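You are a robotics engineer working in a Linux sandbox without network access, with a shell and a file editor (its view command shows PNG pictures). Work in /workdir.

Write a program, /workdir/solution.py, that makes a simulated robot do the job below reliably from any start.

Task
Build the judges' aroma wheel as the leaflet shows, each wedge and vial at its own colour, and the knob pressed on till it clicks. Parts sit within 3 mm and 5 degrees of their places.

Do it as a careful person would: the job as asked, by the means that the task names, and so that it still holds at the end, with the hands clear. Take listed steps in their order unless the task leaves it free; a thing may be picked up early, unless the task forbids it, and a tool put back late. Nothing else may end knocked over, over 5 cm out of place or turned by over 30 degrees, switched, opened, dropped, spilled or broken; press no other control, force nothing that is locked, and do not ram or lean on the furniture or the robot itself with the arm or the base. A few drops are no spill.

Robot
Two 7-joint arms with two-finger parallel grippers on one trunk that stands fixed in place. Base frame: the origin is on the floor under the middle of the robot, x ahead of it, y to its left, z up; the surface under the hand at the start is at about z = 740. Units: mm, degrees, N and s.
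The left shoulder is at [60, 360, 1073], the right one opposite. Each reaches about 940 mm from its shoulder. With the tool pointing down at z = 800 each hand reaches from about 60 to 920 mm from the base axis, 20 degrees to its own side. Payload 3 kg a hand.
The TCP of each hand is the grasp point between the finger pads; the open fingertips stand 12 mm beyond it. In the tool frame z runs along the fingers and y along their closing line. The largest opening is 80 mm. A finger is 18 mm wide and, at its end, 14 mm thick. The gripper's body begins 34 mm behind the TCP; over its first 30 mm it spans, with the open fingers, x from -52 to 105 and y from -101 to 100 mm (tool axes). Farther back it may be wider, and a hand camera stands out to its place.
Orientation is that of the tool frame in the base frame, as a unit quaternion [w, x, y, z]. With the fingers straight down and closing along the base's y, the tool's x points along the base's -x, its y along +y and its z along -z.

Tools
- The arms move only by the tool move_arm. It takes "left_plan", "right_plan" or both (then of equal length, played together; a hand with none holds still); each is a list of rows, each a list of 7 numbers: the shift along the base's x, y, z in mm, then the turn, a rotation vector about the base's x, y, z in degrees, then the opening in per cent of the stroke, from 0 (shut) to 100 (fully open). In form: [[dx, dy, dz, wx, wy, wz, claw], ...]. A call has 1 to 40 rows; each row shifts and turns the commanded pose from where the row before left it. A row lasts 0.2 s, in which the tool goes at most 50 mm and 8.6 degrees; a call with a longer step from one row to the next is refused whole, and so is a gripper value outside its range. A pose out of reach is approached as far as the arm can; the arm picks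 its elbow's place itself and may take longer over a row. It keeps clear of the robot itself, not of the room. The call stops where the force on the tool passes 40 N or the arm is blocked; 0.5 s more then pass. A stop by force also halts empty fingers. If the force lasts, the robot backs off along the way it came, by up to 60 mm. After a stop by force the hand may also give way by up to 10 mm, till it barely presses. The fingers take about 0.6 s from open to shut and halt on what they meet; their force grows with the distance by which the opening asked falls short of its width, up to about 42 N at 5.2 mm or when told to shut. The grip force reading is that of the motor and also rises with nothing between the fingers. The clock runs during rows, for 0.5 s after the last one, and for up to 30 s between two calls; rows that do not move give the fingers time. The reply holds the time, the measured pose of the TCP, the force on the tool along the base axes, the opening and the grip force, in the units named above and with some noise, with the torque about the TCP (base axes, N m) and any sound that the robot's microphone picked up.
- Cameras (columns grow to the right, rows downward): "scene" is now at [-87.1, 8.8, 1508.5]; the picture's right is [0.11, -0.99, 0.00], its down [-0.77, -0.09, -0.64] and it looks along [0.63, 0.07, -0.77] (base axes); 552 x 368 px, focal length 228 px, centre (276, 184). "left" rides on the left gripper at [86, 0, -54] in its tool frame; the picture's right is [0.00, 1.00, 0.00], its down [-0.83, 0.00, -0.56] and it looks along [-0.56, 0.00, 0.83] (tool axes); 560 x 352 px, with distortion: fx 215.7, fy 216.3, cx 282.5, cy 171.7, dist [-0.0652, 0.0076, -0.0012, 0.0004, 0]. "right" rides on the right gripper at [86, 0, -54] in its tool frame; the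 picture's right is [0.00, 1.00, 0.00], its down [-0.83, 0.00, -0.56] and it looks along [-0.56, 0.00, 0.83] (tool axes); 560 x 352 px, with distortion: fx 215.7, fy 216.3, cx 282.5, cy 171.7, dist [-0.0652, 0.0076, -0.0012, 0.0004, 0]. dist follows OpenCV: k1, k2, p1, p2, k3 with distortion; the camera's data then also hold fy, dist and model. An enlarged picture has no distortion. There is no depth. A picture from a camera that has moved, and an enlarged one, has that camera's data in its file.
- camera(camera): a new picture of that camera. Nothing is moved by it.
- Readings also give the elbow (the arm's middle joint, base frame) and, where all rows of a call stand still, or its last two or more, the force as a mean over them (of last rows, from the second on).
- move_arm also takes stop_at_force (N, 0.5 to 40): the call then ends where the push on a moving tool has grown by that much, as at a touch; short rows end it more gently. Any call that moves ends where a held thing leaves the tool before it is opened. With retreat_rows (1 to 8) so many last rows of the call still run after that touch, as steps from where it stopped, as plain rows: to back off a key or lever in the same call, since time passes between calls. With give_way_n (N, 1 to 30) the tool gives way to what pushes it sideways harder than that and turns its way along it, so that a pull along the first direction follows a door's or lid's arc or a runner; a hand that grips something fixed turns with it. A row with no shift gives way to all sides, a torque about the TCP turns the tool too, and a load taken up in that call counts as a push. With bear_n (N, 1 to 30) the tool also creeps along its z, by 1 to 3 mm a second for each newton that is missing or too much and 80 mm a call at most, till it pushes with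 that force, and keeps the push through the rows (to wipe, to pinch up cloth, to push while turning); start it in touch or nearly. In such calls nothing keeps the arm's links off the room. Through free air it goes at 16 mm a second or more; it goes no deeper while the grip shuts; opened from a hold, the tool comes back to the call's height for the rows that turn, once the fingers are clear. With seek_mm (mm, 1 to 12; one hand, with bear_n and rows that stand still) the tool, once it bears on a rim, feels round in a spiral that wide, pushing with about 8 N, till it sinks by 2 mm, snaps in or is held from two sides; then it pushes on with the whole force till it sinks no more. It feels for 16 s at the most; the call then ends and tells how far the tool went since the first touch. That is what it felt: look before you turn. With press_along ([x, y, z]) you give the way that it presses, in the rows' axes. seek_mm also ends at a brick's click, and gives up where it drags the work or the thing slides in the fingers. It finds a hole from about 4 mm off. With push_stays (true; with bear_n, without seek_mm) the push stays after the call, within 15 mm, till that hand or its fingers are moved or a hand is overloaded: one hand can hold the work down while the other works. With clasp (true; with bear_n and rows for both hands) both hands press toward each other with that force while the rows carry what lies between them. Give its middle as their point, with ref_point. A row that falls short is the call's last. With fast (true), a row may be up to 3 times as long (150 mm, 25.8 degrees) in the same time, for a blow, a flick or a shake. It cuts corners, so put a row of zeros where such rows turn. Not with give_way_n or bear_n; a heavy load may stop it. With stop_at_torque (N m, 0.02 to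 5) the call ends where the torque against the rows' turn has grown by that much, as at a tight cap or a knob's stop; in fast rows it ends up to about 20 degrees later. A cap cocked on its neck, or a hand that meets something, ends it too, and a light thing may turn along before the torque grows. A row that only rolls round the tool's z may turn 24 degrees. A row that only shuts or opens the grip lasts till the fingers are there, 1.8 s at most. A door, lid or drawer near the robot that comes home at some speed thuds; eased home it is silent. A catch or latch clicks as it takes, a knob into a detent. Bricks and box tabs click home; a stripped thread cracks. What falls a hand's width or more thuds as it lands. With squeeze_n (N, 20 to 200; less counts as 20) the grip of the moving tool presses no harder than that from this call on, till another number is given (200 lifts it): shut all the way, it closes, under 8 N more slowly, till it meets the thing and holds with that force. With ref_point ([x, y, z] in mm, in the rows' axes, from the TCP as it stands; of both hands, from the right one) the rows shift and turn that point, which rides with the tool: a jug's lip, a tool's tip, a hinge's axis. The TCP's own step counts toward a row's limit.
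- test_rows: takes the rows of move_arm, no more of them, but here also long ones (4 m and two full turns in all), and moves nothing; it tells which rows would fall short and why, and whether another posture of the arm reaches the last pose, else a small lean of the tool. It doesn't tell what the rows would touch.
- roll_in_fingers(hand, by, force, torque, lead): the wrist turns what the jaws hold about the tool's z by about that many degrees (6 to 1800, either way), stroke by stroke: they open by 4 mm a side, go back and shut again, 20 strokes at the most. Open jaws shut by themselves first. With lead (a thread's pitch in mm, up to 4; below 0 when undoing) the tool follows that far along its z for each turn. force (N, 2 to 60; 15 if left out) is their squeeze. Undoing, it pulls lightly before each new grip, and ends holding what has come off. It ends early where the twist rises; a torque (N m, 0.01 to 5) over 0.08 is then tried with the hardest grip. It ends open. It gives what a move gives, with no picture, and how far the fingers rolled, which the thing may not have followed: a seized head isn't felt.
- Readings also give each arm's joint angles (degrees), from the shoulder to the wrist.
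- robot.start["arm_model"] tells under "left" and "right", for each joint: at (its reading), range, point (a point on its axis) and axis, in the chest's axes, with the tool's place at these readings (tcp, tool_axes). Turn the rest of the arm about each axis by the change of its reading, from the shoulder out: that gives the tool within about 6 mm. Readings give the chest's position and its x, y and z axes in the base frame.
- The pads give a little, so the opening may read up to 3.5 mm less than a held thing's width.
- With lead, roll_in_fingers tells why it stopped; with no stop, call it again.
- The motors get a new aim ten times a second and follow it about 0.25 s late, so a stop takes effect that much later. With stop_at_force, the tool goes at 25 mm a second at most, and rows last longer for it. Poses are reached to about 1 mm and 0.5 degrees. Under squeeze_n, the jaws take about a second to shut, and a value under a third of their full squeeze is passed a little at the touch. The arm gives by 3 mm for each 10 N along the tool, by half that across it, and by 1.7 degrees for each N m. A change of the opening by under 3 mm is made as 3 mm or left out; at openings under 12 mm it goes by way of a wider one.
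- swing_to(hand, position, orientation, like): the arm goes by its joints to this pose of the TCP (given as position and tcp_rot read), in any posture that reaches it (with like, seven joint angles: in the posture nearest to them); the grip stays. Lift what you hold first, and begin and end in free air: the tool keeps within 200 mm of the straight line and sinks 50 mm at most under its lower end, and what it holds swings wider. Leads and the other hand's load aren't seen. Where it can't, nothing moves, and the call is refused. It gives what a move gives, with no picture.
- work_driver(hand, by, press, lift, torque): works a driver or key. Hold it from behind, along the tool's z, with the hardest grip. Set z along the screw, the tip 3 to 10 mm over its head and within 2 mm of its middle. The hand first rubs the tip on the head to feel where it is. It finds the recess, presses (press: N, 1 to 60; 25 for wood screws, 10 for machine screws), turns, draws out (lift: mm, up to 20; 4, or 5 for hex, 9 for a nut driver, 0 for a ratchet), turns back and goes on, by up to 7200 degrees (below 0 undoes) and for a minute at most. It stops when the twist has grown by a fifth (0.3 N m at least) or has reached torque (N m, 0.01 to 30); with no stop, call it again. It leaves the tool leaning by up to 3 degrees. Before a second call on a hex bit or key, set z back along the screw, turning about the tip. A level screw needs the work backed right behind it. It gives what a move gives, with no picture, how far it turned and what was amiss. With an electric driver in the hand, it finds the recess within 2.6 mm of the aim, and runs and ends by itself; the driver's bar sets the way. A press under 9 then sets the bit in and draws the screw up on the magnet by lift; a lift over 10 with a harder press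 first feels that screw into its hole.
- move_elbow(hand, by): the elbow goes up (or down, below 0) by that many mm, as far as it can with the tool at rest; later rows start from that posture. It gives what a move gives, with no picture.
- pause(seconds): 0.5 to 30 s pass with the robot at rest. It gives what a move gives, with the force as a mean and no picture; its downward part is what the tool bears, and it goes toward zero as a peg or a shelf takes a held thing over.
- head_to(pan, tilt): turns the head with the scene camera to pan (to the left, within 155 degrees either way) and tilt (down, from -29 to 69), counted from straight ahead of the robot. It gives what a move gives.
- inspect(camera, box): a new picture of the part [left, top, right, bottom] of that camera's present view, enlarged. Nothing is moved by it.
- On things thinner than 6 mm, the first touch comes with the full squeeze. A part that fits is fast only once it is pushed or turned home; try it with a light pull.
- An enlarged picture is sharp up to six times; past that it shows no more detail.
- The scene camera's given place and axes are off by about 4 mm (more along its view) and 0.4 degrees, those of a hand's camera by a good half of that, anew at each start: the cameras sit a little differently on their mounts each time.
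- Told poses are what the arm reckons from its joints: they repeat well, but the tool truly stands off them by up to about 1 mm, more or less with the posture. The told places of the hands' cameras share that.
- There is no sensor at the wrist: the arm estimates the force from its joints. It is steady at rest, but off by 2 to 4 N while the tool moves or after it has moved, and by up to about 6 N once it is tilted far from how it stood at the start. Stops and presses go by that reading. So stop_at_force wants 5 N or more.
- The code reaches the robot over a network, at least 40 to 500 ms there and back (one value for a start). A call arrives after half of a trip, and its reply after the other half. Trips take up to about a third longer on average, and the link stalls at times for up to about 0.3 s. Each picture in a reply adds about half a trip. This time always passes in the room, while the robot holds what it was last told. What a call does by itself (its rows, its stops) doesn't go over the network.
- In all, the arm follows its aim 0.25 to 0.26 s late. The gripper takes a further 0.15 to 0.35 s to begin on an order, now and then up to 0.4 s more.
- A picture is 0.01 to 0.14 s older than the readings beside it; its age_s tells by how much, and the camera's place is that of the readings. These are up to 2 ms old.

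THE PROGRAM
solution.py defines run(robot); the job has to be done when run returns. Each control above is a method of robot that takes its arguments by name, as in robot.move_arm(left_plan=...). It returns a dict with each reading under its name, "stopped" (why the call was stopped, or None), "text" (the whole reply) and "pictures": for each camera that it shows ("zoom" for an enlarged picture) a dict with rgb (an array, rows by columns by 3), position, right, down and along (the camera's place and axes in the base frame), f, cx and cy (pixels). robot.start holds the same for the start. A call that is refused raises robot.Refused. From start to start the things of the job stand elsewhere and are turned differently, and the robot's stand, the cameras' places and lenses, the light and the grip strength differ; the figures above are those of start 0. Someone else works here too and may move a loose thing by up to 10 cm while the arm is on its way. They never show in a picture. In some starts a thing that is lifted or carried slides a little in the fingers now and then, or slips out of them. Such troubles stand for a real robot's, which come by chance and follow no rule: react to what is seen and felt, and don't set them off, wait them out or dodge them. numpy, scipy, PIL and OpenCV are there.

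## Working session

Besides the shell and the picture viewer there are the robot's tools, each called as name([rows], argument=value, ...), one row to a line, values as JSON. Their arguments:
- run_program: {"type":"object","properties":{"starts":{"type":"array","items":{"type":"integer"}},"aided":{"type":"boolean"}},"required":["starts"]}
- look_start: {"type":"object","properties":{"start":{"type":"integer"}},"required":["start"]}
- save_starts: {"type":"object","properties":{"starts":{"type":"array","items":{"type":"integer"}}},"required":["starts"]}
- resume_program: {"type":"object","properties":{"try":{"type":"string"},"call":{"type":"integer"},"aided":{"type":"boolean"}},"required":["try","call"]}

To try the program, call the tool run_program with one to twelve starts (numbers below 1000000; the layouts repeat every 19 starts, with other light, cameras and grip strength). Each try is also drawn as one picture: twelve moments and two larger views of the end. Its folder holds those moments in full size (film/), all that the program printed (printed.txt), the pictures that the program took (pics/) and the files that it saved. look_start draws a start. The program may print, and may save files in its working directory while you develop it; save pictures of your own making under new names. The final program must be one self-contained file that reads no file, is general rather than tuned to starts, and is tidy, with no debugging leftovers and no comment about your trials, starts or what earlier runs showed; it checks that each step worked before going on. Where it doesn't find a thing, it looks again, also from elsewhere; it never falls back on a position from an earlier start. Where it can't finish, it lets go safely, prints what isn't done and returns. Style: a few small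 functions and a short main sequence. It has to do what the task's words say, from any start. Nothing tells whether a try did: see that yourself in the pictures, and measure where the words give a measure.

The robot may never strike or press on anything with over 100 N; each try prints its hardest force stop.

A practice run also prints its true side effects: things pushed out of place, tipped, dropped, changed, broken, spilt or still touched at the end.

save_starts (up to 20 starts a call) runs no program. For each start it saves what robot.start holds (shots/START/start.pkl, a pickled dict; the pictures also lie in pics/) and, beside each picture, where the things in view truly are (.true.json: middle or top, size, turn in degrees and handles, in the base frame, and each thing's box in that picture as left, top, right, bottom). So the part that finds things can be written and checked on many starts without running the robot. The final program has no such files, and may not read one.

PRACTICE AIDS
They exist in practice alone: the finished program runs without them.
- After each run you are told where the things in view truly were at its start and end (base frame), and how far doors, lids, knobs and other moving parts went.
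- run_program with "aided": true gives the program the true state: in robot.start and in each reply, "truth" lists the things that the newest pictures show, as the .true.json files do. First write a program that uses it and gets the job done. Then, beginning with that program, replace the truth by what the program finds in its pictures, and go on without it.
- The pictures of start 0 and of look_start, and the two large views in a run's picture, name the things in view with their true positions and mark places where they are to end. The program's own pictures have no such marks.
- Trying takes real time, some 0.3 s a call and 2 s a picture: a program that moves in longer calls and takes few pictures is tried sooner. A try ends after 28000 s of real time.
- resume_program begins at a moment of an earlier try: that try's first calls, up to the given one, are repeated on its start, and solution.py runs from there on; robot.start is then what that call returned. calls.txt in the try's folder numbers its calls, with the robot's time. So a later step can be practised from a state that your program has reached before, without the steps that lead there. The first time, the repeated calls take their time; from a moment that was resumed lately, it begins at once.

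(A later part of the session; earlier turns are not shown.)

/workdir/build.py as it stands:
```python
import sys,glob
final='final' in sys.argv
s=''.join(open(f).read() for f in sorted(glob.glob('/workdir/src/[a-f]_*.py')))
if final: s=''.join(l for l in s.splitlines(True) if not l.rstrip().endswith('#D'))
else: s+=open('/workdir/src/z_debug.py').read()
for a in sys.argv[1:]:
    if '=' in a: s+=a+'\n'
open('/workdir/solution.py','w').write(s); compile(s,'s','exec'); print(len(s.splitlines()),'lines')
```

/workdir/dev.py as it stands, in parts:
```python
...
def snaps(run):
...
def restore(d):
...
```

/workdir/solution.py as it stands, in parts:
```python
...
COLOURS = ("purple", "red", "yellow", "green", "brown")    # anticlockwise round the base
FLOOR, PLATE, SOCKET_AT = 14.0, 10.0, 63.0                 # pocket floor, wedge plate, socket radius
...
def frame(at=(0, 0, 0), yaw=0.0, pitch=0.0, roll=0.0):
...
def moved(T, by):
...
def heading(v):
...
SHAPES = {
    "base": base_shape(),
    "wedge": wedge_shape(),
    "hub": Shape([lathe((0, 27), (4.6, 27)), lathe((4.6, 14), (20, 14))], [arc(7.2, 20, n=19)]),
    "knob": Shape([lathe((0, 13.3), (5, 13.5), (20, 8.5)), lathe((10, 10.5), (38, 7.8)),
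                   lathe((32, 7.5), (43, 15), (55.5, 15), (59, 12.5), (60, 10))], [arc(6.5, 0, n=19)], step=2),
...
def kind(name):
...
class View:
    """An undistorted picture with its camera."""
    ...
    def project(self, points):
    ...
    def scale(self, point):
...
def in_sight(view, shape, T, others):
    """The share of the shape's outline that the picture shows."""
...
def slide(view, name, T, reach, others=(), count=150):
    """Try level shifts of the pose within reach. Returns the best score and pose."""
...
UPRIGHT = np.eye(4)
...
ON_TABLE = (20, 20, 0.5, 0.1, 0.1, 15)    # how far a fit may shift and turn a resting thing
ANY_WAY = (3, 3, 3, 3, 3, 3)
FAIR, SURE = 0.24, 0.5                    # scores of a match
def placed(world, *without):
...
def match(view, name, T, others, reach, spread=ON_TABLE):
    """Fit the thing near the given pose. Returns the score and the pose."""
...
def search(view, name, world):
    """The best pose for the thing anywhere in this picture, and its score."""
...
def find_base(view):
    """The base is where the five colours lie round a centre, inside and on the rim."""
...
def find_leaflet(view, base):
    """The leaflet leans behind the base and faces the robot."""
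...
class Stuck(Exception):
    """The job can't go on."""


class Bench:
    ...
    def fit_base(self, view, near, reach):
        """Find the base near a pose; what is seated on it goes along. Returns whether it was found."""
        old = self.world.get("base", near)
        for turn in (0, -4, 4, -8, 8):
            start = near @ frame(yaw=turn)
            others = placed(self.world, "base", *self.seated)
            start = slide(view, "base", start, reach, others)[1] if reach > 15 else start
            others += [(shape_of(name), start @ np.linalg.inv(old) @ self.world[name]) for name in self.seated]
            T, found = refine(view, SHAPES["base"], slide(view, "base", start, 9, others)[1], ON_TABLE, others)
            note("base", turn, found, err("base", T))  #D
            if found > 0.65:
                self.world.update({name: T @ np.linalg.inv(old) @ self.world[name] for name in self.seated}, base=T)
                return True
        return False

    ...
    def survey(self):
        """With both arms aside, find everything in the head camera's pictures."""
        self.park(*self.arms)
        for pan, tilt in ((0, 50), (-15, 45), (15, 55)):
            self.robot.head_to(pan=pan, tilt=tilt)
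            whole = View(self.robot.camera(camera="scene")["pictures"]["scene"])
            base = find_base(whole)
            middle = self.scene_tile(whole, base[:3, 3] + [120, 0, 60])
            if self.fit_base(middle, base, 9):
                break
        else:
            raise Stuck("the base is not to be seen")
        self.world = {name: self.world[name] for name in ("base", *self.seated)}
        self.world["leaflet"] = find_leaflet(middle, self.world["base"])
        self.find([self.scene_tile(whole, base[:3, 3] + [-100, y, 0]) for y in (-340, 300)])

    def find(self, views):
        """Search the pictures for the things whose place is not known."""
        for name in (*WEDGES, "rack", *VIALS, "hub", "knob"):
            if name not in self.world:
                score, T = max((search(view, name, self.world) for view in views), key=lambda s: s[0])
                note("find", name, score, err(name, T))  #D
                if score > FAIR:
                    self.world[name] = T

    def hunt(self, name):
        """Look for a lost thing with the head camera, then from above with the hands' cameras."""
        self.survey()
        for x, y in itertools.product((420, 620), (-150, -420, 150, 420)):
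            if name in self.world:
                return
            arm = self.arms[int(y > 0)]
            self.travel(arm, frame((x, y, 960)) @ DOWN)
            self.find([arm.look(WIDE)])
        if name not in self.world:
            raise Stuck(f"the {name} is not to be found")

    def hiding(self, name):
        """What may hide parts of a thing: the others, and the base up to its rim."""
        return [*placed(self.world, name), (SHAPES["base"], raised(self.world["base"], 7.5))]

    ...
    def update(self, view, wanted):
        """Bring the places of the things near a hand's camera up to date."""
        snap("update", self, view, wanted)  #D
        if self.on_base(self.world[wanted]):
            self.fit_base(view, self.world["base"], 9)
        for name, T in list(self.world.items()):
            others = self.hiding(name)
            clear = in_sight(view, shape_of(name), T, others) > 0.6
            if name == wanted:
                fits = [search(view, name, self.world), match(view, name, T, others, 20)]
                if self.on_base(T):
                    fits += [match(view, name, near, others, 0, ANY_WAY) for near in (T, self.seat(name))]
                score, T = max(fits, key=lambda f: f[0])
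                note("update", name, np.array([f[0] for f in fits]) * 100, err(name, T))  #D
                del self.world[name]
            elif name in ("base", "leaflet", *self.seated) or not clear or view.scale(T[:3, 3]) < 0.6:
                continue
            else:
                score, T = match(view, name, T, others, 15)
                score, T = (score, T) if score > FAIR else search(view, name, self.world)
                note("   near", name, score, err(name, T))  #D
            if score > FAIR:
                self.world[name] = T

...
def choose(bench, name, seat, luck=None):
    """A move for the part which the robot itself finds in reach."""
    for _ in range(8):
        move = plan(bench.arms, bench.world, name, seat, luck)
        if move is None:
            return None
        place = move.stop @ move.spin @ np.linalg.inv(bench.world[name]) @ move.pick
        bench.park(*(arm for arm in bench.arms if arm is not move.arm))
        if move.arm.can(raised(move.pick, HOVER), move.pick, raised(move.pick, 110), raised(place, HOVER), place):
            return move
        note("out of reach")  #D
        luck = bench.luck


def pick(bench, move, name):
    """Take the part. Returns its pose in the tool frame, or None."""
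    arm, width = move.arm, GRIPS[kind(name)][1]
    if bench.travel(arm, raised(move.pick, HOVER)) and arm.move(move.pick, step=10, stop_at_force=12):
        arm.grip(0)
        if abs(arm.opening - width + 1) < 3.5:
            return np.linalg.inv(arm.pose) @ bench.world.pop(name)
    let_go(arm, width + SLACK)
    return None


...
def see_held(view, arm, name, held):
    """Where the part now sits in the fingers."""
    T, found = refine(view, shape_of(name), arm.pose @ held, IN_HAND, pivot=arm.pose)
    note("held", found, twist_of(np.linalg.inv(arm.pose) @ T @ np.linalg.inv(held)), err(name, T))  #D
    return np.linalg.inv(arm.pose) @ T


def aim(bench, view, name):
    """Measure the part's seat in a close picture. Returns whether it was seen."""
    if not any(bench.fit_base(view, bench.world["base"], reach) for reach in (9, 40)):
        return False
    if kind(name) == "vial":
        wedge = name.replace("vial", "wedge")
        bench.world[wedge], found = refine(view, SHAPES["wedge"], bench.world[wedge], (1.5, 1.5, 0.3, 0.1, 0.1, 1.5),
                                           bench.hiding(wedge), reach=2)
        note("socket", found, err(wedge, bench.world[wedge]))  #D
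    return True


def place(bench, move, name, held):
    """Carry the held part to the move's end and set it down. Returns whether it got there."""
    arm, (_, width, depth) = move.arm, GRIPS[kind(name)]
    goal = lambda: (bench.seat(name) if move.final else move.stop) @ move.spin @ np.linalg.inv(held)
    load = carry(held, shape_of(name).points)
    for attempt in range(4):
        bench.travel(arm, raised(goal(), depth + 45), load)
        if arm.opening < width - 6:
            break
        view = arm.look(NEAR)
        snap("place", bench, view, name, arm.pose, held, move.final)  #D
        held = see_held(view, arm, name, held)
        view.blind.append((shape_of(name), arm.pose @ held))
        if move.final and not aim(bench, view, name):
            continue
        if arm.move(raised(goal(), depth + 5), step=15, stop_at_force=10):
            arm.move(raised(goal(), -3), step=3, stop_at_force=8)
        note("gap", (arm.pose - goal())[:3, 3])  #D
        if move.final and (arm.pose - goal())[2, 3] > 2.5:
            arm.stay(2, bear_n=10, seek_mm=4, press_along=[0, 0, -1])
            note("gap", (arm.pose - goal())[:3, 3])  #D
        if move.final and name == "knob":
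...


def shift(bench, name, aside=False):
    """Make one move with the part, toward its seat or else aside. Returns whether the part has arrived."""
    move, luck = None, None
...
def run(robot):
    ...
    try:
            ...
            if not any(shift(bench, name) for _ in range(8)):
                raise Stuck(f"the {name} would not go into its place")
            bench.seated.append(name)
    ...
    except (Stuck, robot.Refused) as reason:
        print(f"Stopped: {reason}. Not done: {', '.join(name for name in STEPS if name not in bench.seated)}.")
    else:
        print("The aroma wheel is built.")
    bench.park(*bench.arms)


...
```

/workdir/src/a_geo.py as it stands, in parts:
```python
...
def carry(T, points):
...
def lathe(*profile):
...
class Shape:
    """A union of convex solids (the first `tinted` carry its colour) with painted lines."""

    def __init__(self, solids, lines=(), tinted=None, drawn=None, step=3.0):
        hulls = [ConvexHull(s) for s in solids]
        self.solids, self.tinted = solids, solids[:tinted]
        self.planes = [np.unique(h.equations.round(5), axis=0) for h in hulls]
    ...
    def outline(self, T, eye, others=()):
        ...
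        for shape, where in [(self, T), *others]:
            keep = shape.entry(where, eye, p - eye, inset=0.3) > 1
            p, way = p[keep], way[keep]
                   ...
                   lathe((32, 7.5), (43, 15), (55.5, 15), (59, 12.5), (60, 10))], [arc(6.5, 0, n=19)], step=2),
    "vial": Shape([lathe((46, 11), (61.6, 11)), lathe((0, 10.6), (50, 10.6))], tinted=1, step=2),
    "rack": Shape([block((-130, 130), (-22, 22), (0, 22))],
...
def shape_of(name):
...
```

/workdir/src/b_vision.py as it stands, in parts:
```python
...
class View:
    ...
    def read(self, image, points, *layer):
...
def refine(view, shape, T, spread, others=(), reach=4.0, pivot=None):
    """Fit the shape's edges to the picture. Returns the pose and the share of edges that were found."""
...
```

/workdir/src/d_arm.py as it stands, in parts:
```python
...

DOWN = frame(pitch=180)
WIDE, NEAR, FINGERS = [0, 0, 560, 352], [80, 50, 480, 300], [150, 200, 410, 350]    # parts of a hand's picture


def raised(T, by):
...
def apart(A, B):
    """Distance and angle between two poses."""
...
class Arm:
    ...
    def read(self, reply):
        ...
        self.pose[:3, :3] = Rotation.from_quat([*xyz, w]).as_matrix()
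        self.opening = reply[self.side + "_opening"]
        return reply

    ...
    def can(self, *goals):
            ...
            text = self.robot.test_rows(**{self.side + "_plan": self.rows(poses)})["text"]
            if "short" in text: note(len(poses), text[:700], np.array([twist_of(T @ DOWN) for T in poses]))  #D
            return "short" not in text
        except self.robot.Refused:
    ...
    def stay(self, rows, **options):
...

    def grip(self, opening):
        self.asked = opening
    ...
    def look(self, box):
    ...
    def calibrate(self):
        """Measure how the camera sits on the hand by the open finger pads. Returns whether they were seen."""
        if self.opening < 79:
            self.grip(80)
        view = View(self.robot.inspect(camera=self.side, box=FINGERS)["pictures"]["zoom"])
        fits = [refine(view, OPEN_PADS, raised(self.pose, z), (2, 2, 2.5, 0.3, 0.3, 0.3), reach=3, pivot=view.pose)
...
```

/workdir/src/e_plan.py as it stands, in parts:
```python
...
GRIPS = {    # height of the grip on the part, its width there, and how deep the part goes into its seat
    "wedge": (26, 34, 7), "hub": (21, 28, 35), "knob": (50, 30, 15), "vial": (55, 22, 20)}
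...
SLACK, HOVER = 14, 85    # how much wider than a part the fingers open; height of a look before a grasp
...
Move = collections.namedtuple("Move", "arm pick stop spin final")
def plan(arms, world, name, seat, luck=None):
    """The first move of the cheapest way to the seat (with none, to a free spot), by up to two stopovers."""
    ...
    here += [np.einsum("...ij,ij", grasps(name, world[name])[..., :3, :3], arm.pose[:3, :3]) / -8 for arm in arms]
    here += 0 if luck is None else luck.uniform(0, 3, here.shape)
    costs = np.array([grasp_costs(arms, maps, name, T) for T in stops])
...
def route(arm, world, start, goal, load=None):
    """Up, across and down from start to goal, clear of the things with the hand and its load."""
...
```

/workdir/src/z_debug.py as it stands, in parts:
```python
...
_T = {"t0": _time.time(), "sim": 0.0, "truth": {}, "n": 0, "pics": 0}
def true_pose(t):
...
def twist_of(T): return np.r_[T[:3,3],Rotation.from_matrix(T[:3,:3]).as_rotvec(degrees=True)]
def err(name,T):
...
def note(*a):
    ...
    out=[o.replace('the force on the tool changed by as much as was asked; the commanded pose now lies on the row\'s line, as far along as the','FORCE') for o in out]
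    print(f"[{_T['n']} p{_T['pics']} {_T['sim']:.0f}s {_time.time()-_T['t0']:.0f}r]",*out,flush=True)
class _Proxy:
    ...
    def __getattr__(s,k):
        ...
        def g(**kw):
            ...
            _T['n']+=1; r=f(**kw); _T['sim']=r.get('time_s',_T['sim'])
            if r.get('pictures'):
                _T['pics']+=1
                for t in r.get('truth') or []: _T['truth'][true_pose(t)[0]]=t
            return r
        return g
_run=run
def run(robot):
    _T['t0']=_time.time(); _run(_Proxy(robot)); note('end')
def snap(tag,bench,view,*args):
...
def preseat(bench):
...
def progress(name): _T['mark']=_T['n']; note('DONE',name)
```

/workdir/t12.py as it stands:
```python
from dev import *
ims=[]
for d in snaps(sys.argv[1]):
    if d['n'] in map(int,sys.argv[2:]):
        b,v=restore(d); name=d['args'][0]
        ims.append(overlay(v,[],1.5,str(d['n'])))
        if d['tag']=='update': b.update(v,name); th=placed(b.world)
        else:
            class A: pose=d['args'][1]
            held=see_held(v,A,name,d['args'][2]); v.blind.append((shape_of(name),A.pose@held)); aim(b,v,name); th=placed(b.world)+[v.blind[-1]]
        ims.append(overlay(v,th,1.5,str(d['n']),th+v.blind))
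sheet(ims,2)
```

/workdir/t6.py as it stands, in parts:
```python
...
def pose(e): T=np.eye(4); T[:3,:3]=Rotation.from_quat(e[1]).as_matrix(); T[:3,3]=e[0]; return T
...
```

```bash
cd /workdir && python - <<'E'
p='src/a_geo.py'; s=open(p).read()
s=s.replace('''    """A union of convex solids (the first `tinted` carry its colour) with painted lines."""

    def __init__(self, solids, lines=(), tinted=None, drawn=None, step=3.0):
        hulls = [ConvexHull(s) for s in solids]
        self.solids, self.tinted = solids, solids[:tinted]''','''    """A union of convex solids with painted lines.

    The first `tinted` solids carry its colour, the first `drawn` show their edges, and its `skin` is clear.
    """

    def __init__(self, solids, lines=(), tinted=None, drawn=None, step=3.0, skin=0.3):
        hulls = [ConvexHull(s) for s in solids]
        self.solids, self.tinted, self.skin = solids, solids[:tinted], skin''')
s=s.replace("p - eye, inset=0.3) > 1","p - eye, shape.skin) > 1")
s=s.replace('''    "vial": Shape([lathe((46, 11), (61.6, 11)), lathe((0, 10.6), (50, 10.6))], tinted=1, step=2),''','''    "vial": Shape([lathe((45.8, 10.8), (62, 10.8)), lathe((0.9, 10.8), (45.8, 11)), lathe((2, 9.25), (37.5, 9.25))],
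                  tinted=1, step=2, skin=2.2),''')
open(p,'w').write(s)
E
cat > t15.py <<'E'
from dev import *
import dev
rng=np.random.default_rng(0)
for r in sys.argv[2:]:
    for d in snaps(r):
        if d['tag']=='place' and sys.argv[1] in d['args'][0]:
            b,v=restore(d); name,P,held=d['args'][:3]; sh=shape_of(name); T0=P@held
            def e(T): return carry(np.linalg.inv(P),T[:3,3])-held[:3,3]
            o=f"{d['n']} {name:12s}"
            for spread,reach in (((.7,.4,.7,.7,.7,2),1),((3,.4,3,1,6,5),1.5),((3,.4,3,1,6,5),4)):
                T,f=refine(v,sh,T0,spread,pivot=P,reach=reach); o+=f' | {f:.2f} {e(T)}'
            print(o,err(name,T0)[-28:])
E
python t15.py vial 015_start1 015_start3; python t15.py wedge 015_start1 015_start3
```

```text
149 brown vial   | 0.83 [ 0.1   0.04 -0.08] | 0.84 [ 0.17 -0.03  0.55] | 0.84 [ 0.17 -0.03  0.55] 8 ERR [ 0.6 -0.4 -0.2] tilt0
163 green vial   | 0.83 [-0.33 -0.04 -0.36] | 0.86 [-0.72 -0.04  0.51] | 0.86 [-0.73 -0.05  0.52] 4 ERR [-0.8  0.1  0.1] tilt1
177 yellow vial  | 0.81 [ 0.08 -0.8  -0.08] | 0.82 [-0.06 -0.83  0.55] | 0.81 [-0.04 -0.83  0.55] 6 ERR [-0.5  1.2  0. ] tilt1
191 red vial     | 0.80 [ 0.09 -0.43  0.13] | 0.80 [ 0.06 -0.47  0.4 ] | 0.72 [ 2.86 -0.08 -0.31] 2 ERR [-0.7  1.1 -0.5] tilt1
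206 purple vial  | 0.75 [ 0.45  0.36 -0.13] | 0.80 [0.7  0.35 0.8 ] | 0.78 [1.3  0.38 0.68] h129 ERR [0.2 1.1 0.7] tilt1
133 brown vial   | 0.82 [-0.22  0.16  0.04] | 0.83 [-0.46  0.12  0.52] | 0.77 [1.75 0.27 0.2 ] 8 ERR [ 0.3  0.4 -0. ] tilt1
147 green vial   | 0.85 [0.39 0.16 0.45] | 0.84 [0.41 0.18 0.54] | 0.83 [2.12 0.14 0.3 ] 4 ERR [ 0.2  0.6 -0.4] tilt2
162 yellow vial  | 0.84 [0.28 0.01 0.  ] | 0.84 [ 0.67  0.04 -0.83] | 0.83 [ 0.47  0.02 -0.36] h-66 ERR [0.1 0.3 0.9] tilt1
178 red vial     | 0.86 [ 0.02 -0.41 -0.36] | 0.85 [ 1.32 -0.53 -0.29] | 0.86 [ 1.47 -0.54 -0.33] h-48 ERR [0.6 1.  0.1] tilt0
193 purple vial  | 0.76 [0.26 0.03 0.25] | 0.78 [0.65 0.04 0.3 ] | 0.73 [2.24 0.12 0.07] h130 ERR [0.2 0.1 0.3] tilt1
18 purple wedge | 0.65 [-0.24  0.31  0.07] | 0.64 [ 0.03  0.45 -0.02] | 0.64 [ 0.08  0.46 -0.04] 0.2  0.6  0. ] tilt0 yaw-0.4
48 red wedge    | 0.56 [-0.45  0.22  0.52] | 0.55 [-2.25  0.1   1.53] | 0.55 [-1.92  0.22  1.29] 0.7  0.5 -0.5] tilt0 yaw-0.6
63 yellow wedge | 0.67 [ 0.23 -0.2   0.1 ] | 0.66 [ 0.29 -0.19  0.08] | 0.67 [ 0.24 -0.14  0.12] 0.1  0.5  0.4] tilt0 yaw-0.8
78 green wedge  | 0.63 [-0.03 -0.31 -0.03] | 0.55 [-0.83 -0.39  0.68] | 0.54 [-0.94 -0.21  0.74] R [0.1 0.1 0.1] tilt0 yaw0.3
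92 brown wedge  | 0.72 [ 0.21 -0.1   0.13] | 0.74 [ 0.4  -0.28  0.07] | 0.75 [ 0.46 -0.27  0.05] 0.  -0.1 -0. ] tilt0 yaw-0.5
18 purple wedge | 0.84 [-0.06 -0.33 -0.23] | 0.86 [ 0.   -0.32 -0.25] | 0.86 [-0.   -0.32 -0.24] 0.6  1.2 -0.3] tilt0 yaw-0.4
33 red wedge    | 0.67 [0.11 0.48 0.1 ] | 0.77 [0.19 0.7  0.01] | 0.77 [0.19 0.7  0.01]  0.3  1.  -0.6] tilt0 yaw1.6
47 yellow wedge | 0.72 [ 0.11  0.57 -0.1 ] | 0.73 [ 0.21  0.67 -0.16] | 0.74 [ 0.26  0.73 -0.19] 0.5 -0.4  0.1] tilt0 yaw-0.0
62 green wedge  | 0.67 [-0.17  0.04 -0.39] | 0.81 [-1.    0.11  0.04] | 0.81 [-1.    0.11  0.04] -0.3  1.   0.3] tilt0 yaw0.7
76 brown wedge  | 0.74 [ 0.14  0.6  -0.42] | 0.74 [ 0.22  0.6  -0.47] | 0.74 [ 0.2   0.63 -0.47]  0.2  0.9 -0.2] tilt0 yaw0.1
```

```bash
cd /workdir && python t12.py 015_start1 48 78 50 23
```

```text
Traceback (most recent call last):
  File "/workdir/t12.py", line 9, in <module>
    class A: pose=d['args'][1]
  File "/workdir/t12.py", line 9, in A
    class A: pose=d['args'][1]
                  ~~~~~~~~~^^^
IndexError: tuple index out of range
```

View /tmp/m.png

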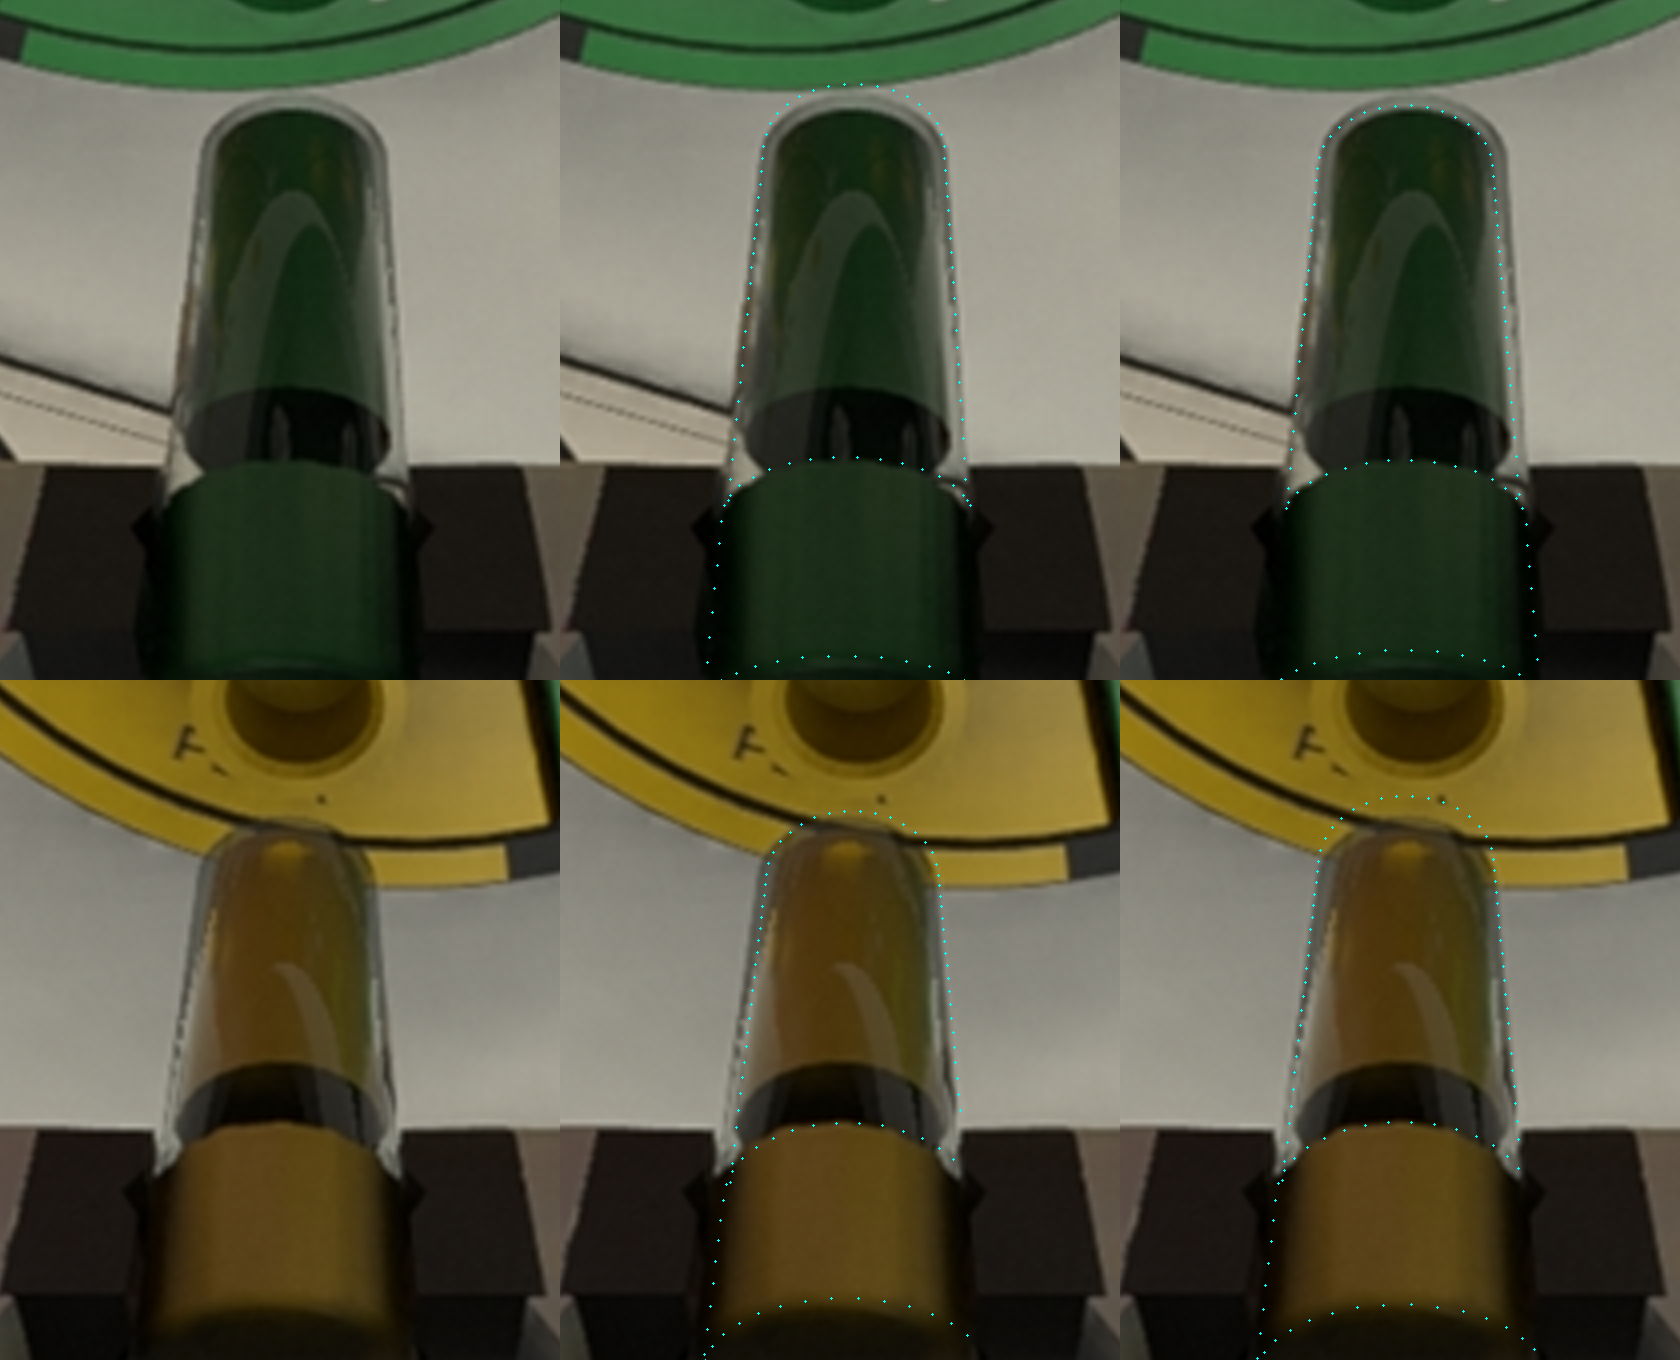

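```bash
cd /workdir && python t12.py 015_start1 48 78
```

```text
[48 p0 0s 0r] held 0.55 [-1.05  0.1   0.99 -0.03 -2.    0.73] at [ 693.2 -115.3  804.5] up1.00 h-108 ERR [ 0.2 -1.1 -1.2] tilt0 yaw-1.3
[48 p0 0s 0r] base 0 0.93 at [709.6 -49.3 740.1] up1.00 h-180 ERR [-0.4  0.7  0.1] tilt0 yaw0.1
[78 p0 0s 0r] held 0.54 [-0.04 -0.12  0.42  0.26 -2.11  0.19] at [762.2 -14.9 806.2] up1.00 h36 ERR [ 0.2 -0.5 -0.2] tilt0 yaw-0.0
[78 p0 0s 0r] base 0 0.68 at [709.8 -49.8 740.7] up1.00 h180 ERR [-0.2  0.2  0.7] tilt0 yaw-0.1
```

View /tmp/m.png

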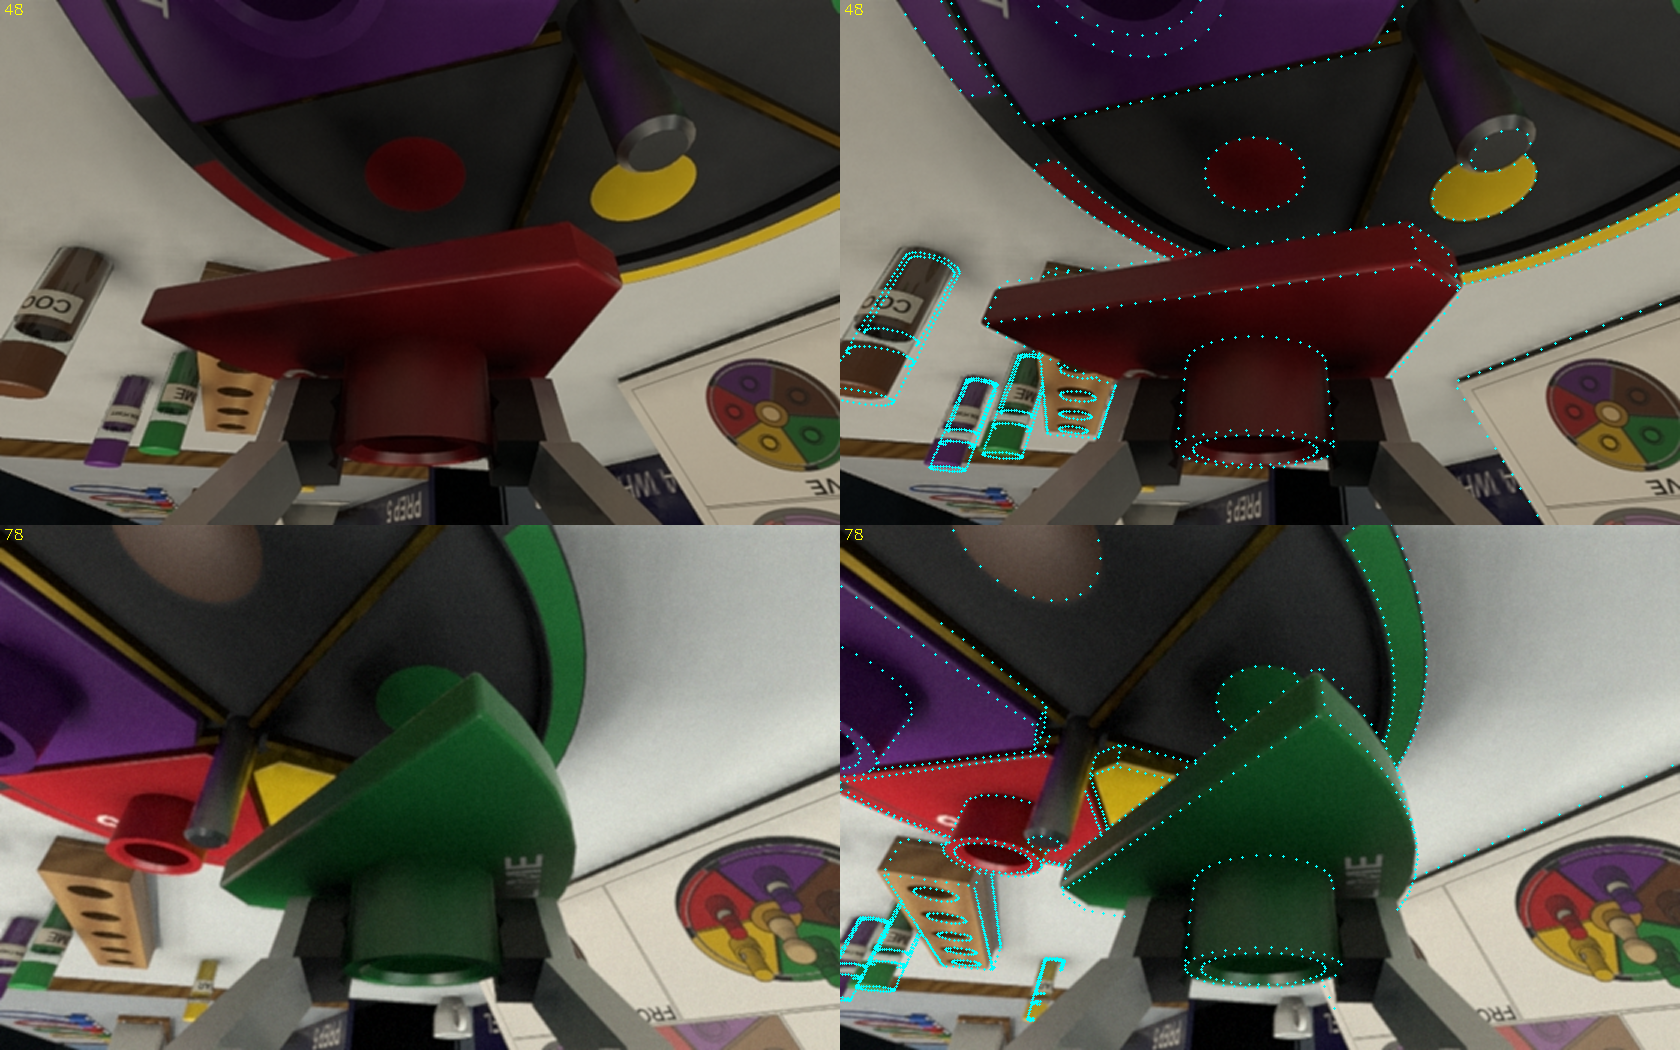

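```bash
cd /workdir && python - <<'E'
p='src/d_arm.py'; s=open(p).read()
s=s.replace('''DOWN = frame(pitch=180)
''','''DOWN = frame(pitch=180)
HOME_JOINTS = [-35, -33, 0, 153, 0, 45, -35]
''')
s=s.replace('''        self.opening = reply[self.side + "_opening"]
''','''        self.opening, self.joints = reply[self.side + "_opening"], reply[self.side + "_joint angles"]
''')
s=s.replace('''            if "short" in text: note(len(poses), text[:700], np.array([twist_of(T @ DOWN) for T in poses]))  #D
''','''            if "short" in text: note(len(poses), text[:300], self.joints, *[twist_of(T @ DOWN) for T in goals[1::3]])  #D
''')
s=s.replace('''    def grip(self, opening):''','''    def raise_elbow(self):
        """The elbow drifts aside on long ways; bring it back up."""
        if abs(self.joints[2]) < 22:
            return
        if apart(self.pose, self.home)[0] > 20:
            reply = self.read(self.robot.move_elbow(hand=self.side, by=300))
        else:
            *xyz, w = Rotation.from_matrix(self.home[:3, :3]).as_quat().tolist()
            reply = self.read(self.robot.swing_to(hand=self.side, position=self.home[:3, 3].tolist(), orientation=[w, *xyz],
                                                  like=HOME_JOINTS))
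        note("  elbow", self.side, self.pose[:3, 3], reply)  #D

    def grip(self, opening):''')
s=s.replace('''        if self.opening < 79:
            self.grip(80)
''','''        if self.opening < 79: self.grip(80)  #D
''')
open(p,'w').write(s)

p='src/e_plan.py'; s=open(p).read()
s=s.replace("luck.uniform(0, 3, here.shape)","luck.uniform(0, 3, here.shape) + luck.uniform(0, 4, (2, 1, 1))")
open(p,'w').write(s)

p='src/z_debug.py'; s=open(p).read()
s=s.replace('''    print(f"[{_T['n']} p{_T['pics']} {_T['sim']:.0f}s {_time.time()-_T['t0']:.0f}r]",*out,flush=True)''','''    print(f"[{_T['n']} {_T['sim']:.0f}s {_time.time()-_T['t0']:.0f}r]",*out,flush=True,file=_T.get('log'))''')
s=s.replace('''                for t in r.get('truth') or []: _T['truth'][true_pose(t)[0]]=t
''','''                for t in r.get('truth') or []:
                    n=true_pose(t)[0]; o=_T['truth'].get(n)
                    if o and n!=_T.get('held') and (np.linalg.norm(np.subtract(o['centre'],t['centre']))>4 or abs(o['tilt']-t['tilt'])>8): note('MOVED',n,o['centre'],o['tilt'],'->',t['centre'],t['tilt'])
                    _T['truth'][n]=t
''')
s=s.replace("    _T['t0']=_time.time(); _run","    _T['log']=open('log.txt','w'); _T['t0']=_time.time(); _run")
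s+="def holding(name): _T['held']=name\n"
open(p,'w').write(s)
E
cat > src/f_job.py <<'E'


# ---------------------------------------------------------------- the table as the robot knows it

WEDGES = [colour + " wedge" for colour in COLOURS]
VIALS = [colour + " vial" for colour in ("brown", "green", "yellow", "red", "purple")]
STEPS = [*WEDGES, "hub", "knob", *VIALS]    # in the leaflet's order
LOOKOUTS = [None, None, *itertools.product((420, 620), (-150, -420, 150, 420)), None]    # None: the head


class Stuck(Exception):
    """The job can't go on."""


class Bench:
    def __init__(self, robot):
        self.robot, self.arms = robot, [Arm(robot, "right"), Arm(robot, "left")]
        self.world, self.seated = {}, []
        self.luck, self.lookouts = np.random.default_rng(0), iter(LOOKOUTS)

    def seat(self, name):
        if kind(name) in ("hub", "knob"):
            return raised(self.world["base"], FLOOR + PLATE + (20 if name == "knob" else 0))
        wedge = name.replace("vial", "wedge")
        T = self.world["base"] @ frame(yaw=72 * WEDGES.index(wedge)) @ frame((SOCKET_AT + 0.4, 0, FLOOR))
        return T if name == wedge else moved(T, (self.world[wedge] - T)[:3, 3] * [0.6, 0.6, 0] + [0, 0, 9])

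    def park(self, *arms):
        for arm in arms:
            if apart(arm.pose, arm.home)[0] > 20:
                arm.move(*route(arm, self.world, arm.pose, arm.home), arm.home)
                arm.raise_elbow()

    def travel(self, arm, goal, load=None):
        self.park(*(other for other in self.arms if other is not arm))
        if not arm.move(*route(arm, self.world, arm.pose, goal, load), goal):
            return False
        arm.raise_elbow()
        return True

    def fit_base(self, view, near, reach):
        """Find the base near a pose; what is seated on it goes along. Returns whether it was found."""
        old = self.world.get("base", near)
        for turn in (0, -4, 4, -8, 8):
            start = near @ frame(yaw=turn)
            others = placed(self.world, "base", *self.seated)
            start = slide(view, "base", start, reach, others)[1] if reach > 15 else start
            others += [(shape_of(name), start @ np.linalg.inv(old) @ self.world[name]) for name in self.seated]
            T, found = refine(view, SHAPES["base"], slide(view, "base", start, 9, others)[1], ON_TABLE, others)
            note("base", turn, found, err("base", T))  #D
            if found > 0.62:
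                self.world.update({name: T @ np.linalg.inv(old) @ self.world[name] for name in self.seated}, base=T)
                return True
        return False

    def scene_tile(self, whole, point):
        size = np.array(whole.rgb.shape[1::-1])
        half = size * whole.f / 1400
        middle = whole.project(point)[0].clip(half, size - half)
        box = np.r_[middle - half, middle + half].round().astype(int).tolist()
        return View(self.robot.inspect(camera="scene", box=box)["pictures"]["zoom"])

    def survey(self):
        """With both arms aside, find everything in the head camera's pictures."""
        self.park(*self.arms)
        for pan, tilt in ((0, 50), (-15, 45), (15, 55)):
            self.robot.head_to(pan=pan, tilt=tilt)
            whole = View(self.robot.camera(camera="scene")["pictures"]["scene"])
            base = find_base(whole)
            middle = self.scene_tile(whole, base[:3, 3] + [120, 0, 60])
            if self.fit_base(middle, base, 9):
                break
        else:
            raise Stuck("the base is not to be seen")
        self.world = {name: self.world[name] for name in ("base", *self.seated)}
        self.world["leaflet"] = find_leaflet(middle, self.world["base"])
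        self.find([self.scene_tile(whole, base[:3, 3] + [-100, y, 0]) for y in (-340, 300)])

    def find(self, views):
        """Search the pictures for the things whose place is not known."""
        [snap("find", self, view) for view in views]  #D
        for name in (*WEDGES, "rack", *VIALS, "hub", "knob"):
            if name not in self.world:
                score, T = max((search(view, name, self.world) for view in views), key=lambda s: s[0])
                note("find", name, score, err(name, T))  #D
                if score > FAIR:
                    self.world[name] = T

    def hunt(self, name):
        """Look for a lost thing with the head camera, then from above with the hands' cameras."""
        note("HUNT", name)  #D
        for spot in self.lookouts:
            if spot is None:
                self.survey()
            else:
                arm = self.arms[int(spot[1] > 0)]
                self.travel(arm, frame((*spot, 960)) @ DOWN)
                self.find([arm.look(WIDE)])
            if name in self.world:
                return
        raise Stuck(f"the {name} is not to be found")

    def hiding(self, name):
        """What may hide parts of a thing: the others, and the base up to its rim."""
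        return [*placed(self.world, name), (SHAPES["base"], raised(self.world["base"], 7.5))]

    def on_base(self, T):
        return np.linalg.norm((T - self.world["base"])[:2, 3]) < 115

    def update(self, view, wanted):
        """Bring the places of the things near a hand's camera up to date."""
        snap("update", self, view, wanted)  #D
        if self.on_base(self.world[wanted]):
            self.fit_base(view, self.world["base"], 9)
        for name, T in list(self.world.items()):
            others = self.hiding(name)
            if name == wanted:
                fits = [search(view, name, self.world), match(view, name, T, others, 20)]
                if self.on_base(T):
                    fits.append(match(view, name, T, others, 0, ANY_WAY))
                score, T = max(fits, key=lambda f: f[0])
                note("update", name, np.array([f[0] for f in fits]) * 100, err(name, T))  #D
                del self.world[name]
            elif (name in ("base", "leaflet", *self.seated) or view.scale(T[:3, 3]) < 0.6
                  or in_sight(view, shape_of(name), T, others) < 0.6):
                continue
            else:
                score, T = match(view, name, T, others, 15)
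                score, T = (score, T) if score > FAIR else search(view, name, self.world)
                note("   near", name, score, err(name, T))  #D
            if score > FAIR:
                self.world[name] = T

    def sits(self, view, name):
        """Whether the picture shows the part in its place."""
        snap("check", self, view, name)  #D
        self.fit_base(view, self.world["base"], 9)
        score, T = match(view, name, self.seat(name), self.hiding(name), 0, (3, 3, 0.3, 1, 1, 3))
        off = np.linalg.inv(self.seat(name)) @ T
        note("check", name, score, twist_of(off), err(name, T))  #D
        if score < 0.13:
            return False
        self.world[name] = T
        return np.hypot(*off[:2, 3]) < 2.7 and (kind(name) != "wedge" or abs(heading(off[:, 0])) < 4)


# ---------------------------------------------------------------- handling the parts

FIRM, SLID = (0.7, 0.4, 0.7, 0.7, 0.7, 2), (3, 0.4, 3, 1, 6, 5)    # how far a held part may be off, in the tool frame
PRESS = {"press_along": [0, 0, -1]}


def choose(bench, name, seat, luck):
    """A move for the part which the robot itself finds in reach."""
    for _ in range(8):
        move = plan(bench.arms, bench.world, name, seat, luck)
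        if move is None:
            return None
        place = move.stop @ move.spin @ np.linalg.inv(bench.world[name]) @ move.pick
        bench.park(*(arm for arm in bench.arms if arm is not move.arm))
        if move.arm.can(raised(move.pick, HOVER), move.pick, raised(move.pick, 110), raised(place, HOVER), place):
            return move
        note("REACH")  #D
        luck = bench.luck


def approach(bench, name, aside, luck):
    """Bring a hand over the part until a close look agrees with the plan. Returns the move, or None."""
    seen = False
    for _ in range(6):
        if name not in bench.world:
            bench.hunt(name)
            seen = False
        move = choose(bench, name, None if aside else bench.seat(name), luck)
        if move is None:
            return None
        distance, angle = apart(move.arm.pose, raised(move.pick, HOVER))
        if seen and distance < 30 and angle < 45:
            return move
        move.arm.asked, luck = GRIPS[kind(name)][1] + SLACK, None
        seen = bench.travel(move.arm, raised(move.pick, HOVER))
        bench.update(move.arm.look(WIDE), name)


def holds(arm, name):
    return abs(arm.opening - GRIPS[kind(name)][1] + 1) < 4


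def pick(bench, move, name):
    """Take the part. Returns its pose in the tool frame, or None."""
    arm = move.arm
    if bench.travel(arm, raised(move.pick, HOVER)) and arm.move(move.pick, step=10, stop_at_force=12):
        arm.grip(0)
        if holds(arm, name):
            holding(name)  #D
            bench.lookouts = iter(LOOKOUTS)
            return np.linalg.inv(arm.pose) @ bench.world.pop(name)
    note("MISSED", name)  #D


def see_held(view, arm, name, held):
    """Where the part now sits in the fingers."""
    T, found = refine(view, shape_of(name), arm.pose @ held, FIRM, reach=1, pivot=arm.pose)
    fits = [(found + 0.07, T)]
    for down, tip in itertools.product((0, -4, -8), (0, -7, 7)):
        start = raised(arm.pose @ frame(pitch=tip) @ held, down)
        fits.append(refine(view, shape_of(name), start, SLID, reach=2.5, pivot=arm.pose)[::-1])
    score, T = max(fits, key=lambda f: f[0])
    note("held" if T is fits[0][1] else "SLID", np.array([f[0] for f in fits]) * 100, twist_of(np.linalg.inv(arm.pose) @ T @ np.linalg.inv(held)), err(name, T))  #D
    return np.linalg.inv(arm.pose) @ T


def aim(bench, view, name):
    """Measure the part's seat in a close picture. Returns whether it was seen."""
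    if not any(bench.fit_base(view, bench.world["base"], reach) for reach in (9, 40)):
        return False
    if kind(name) == "vial":
        wedge = name.replace("vial", "wedge")
        bench.world[wedge], found = refine(view, SHAPES["wedge"], bench.world[wedge], (1.5, 1.5, 0.3, 0.1, 0.1, 1.5),
                                           bench.hiding(wedge), reach=2)
        note("socket", found, err(wedge, bench.world[wedge]))  #D
    return True


def lower(arm, name, goal, into_seat):
    """Lower the part till it touches; on a seat's rim, feel for the way in. Returns whether it is down."""
    if arm.move(raised(goal, GRIPS[kind(name)][2] + 5), step=15, stop_at_force=10):
        arm.move(raised(goal, -3), step=3, stop_at_force=8)
    note("gap", name, (arm.pose - goal)[:3, 3])  #D
    if into_seat and holds(arm, name) and (arm.pose - goal)[2, 3] > 2.5:
        arm.stay(2, bear_n=10, seek_mm=4, **PRESS)
        note("SEEK gap", name, (arm.pose - goal)[:3, 3])  #D
    if into_seat and holds(arm, name) and name == "knob":
        return any("snap" in arm.stay(8, bear_n=force, **PRESS)["text"] for force in (20, 30))
    return holds(arm, name) and (arm.pose - goal)[2, 3] < 3


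def place(bench, move, name, held):
    """Carry the held part to the move's end and set it down. Returns whether it got there."""
    arm = move.arm

    def goal():
        return (bench.seat(name) if move.final else move.stop) @ move.spin @ np.linalg.inv(held)

    for _ in range(4):
        bench.travel(arm, raised(goal(), GRIPS[kind(name)][2] + 45), carry(held, shape_of(name).points))
        if not holds(arm, name):
            note("LOST", name)  #D
            snap("lost", bench, arm.look(WIDE), name)  #D
            return False
        view = arm.look(NEAR)
        snap("place", bench, view, name, arm.pose, held, move.final)  #D
        held = see_held(view, arm, name, held)
        view.blind.append((shape_of(name), arm.pose @ held))
        if move.final and not aim(bench, view, name):
            bench.survey()
        elif lower(arm, name, goal(), move.final):
            bench.world[name] = arm.pose @ held
            return True
    return False


def shift(bench, name, aside=False, luck=None):
    """Make one move with the part, toward its seat or else aside. Returns whether the part has arrived."""
    move = approach(bench, name, aside, luck)
    if move is None:
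        if not aside:
            make_room(bench, name)
        return False
    arm, origin = move.arm, bench.world[name]
    held = pick(bench, move, name)
    down = held is not None and place(bench, move, name, held)
    if held is not None and not down and holds(arm, name):
        place(bench, Move(arm, move.pick, origin, UPRIGHT, False), name, held)
    arm.grip(GRIPS[kind(name)][1] + SLACK)
    arm.move(raised(arm.pose, HOVER), step=25)
    arrived = down and (aside or move.final and bench.sits(arm.look(NEAR), name))
    holding(None) if move.final else 0  #D
    return arrived


def make_room(bench, name):
    """Move aside a neighbour that keeps the fingers from the part; with none, look at everything anew."""
    note("ROOM", name)  #D
    for other in STEPS[::-1]:
        if name in bench.world and other in bench.world and other not in (name, *bench.seated):
            without = {k: T for k, T in bench.world.items() if k != other}
            near = apart(bench.world[name], bench.world[other])[0] < 200
            if near and plan(bench.arms, without, name, bench.seat(name)) and shift(bench, other, aside=True):
                return
    bench.survey()


def install(bench, name):
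    if not any(shift(bench, name, luck=bench.luck if attempt > 2 else None) for attempt in range(9)):
        raise Stuck(f"the {name} would not go into its place")
    bench.seated.append(name)
    progress(name)  #D


def run(robot):
    bench = Bench(robot)
    try:
        bench.park(*bench.arms)
        for arm in bench.arms:
            arm.calibrate()
        bench.survey()
        preseat(bench)  #D
        for name in STEPS:
            if name in bench.seated: continue  #D
            install(bench, name)
    except (Stuck, robot.Refused) as reason:
        print(f"Stopped: {reason}. Not done: {', '.join(name for name in STEPS if name not in bench.seated)}.")
    else:
        print("The aroma wheel is built.")
    bench.park(*bench.arms)
E
python build.py LIMIT=110; python -m pyflakes solution.py 2>&1 | head
```

```text
984 lines
python3.13: No module named pyflakes
```

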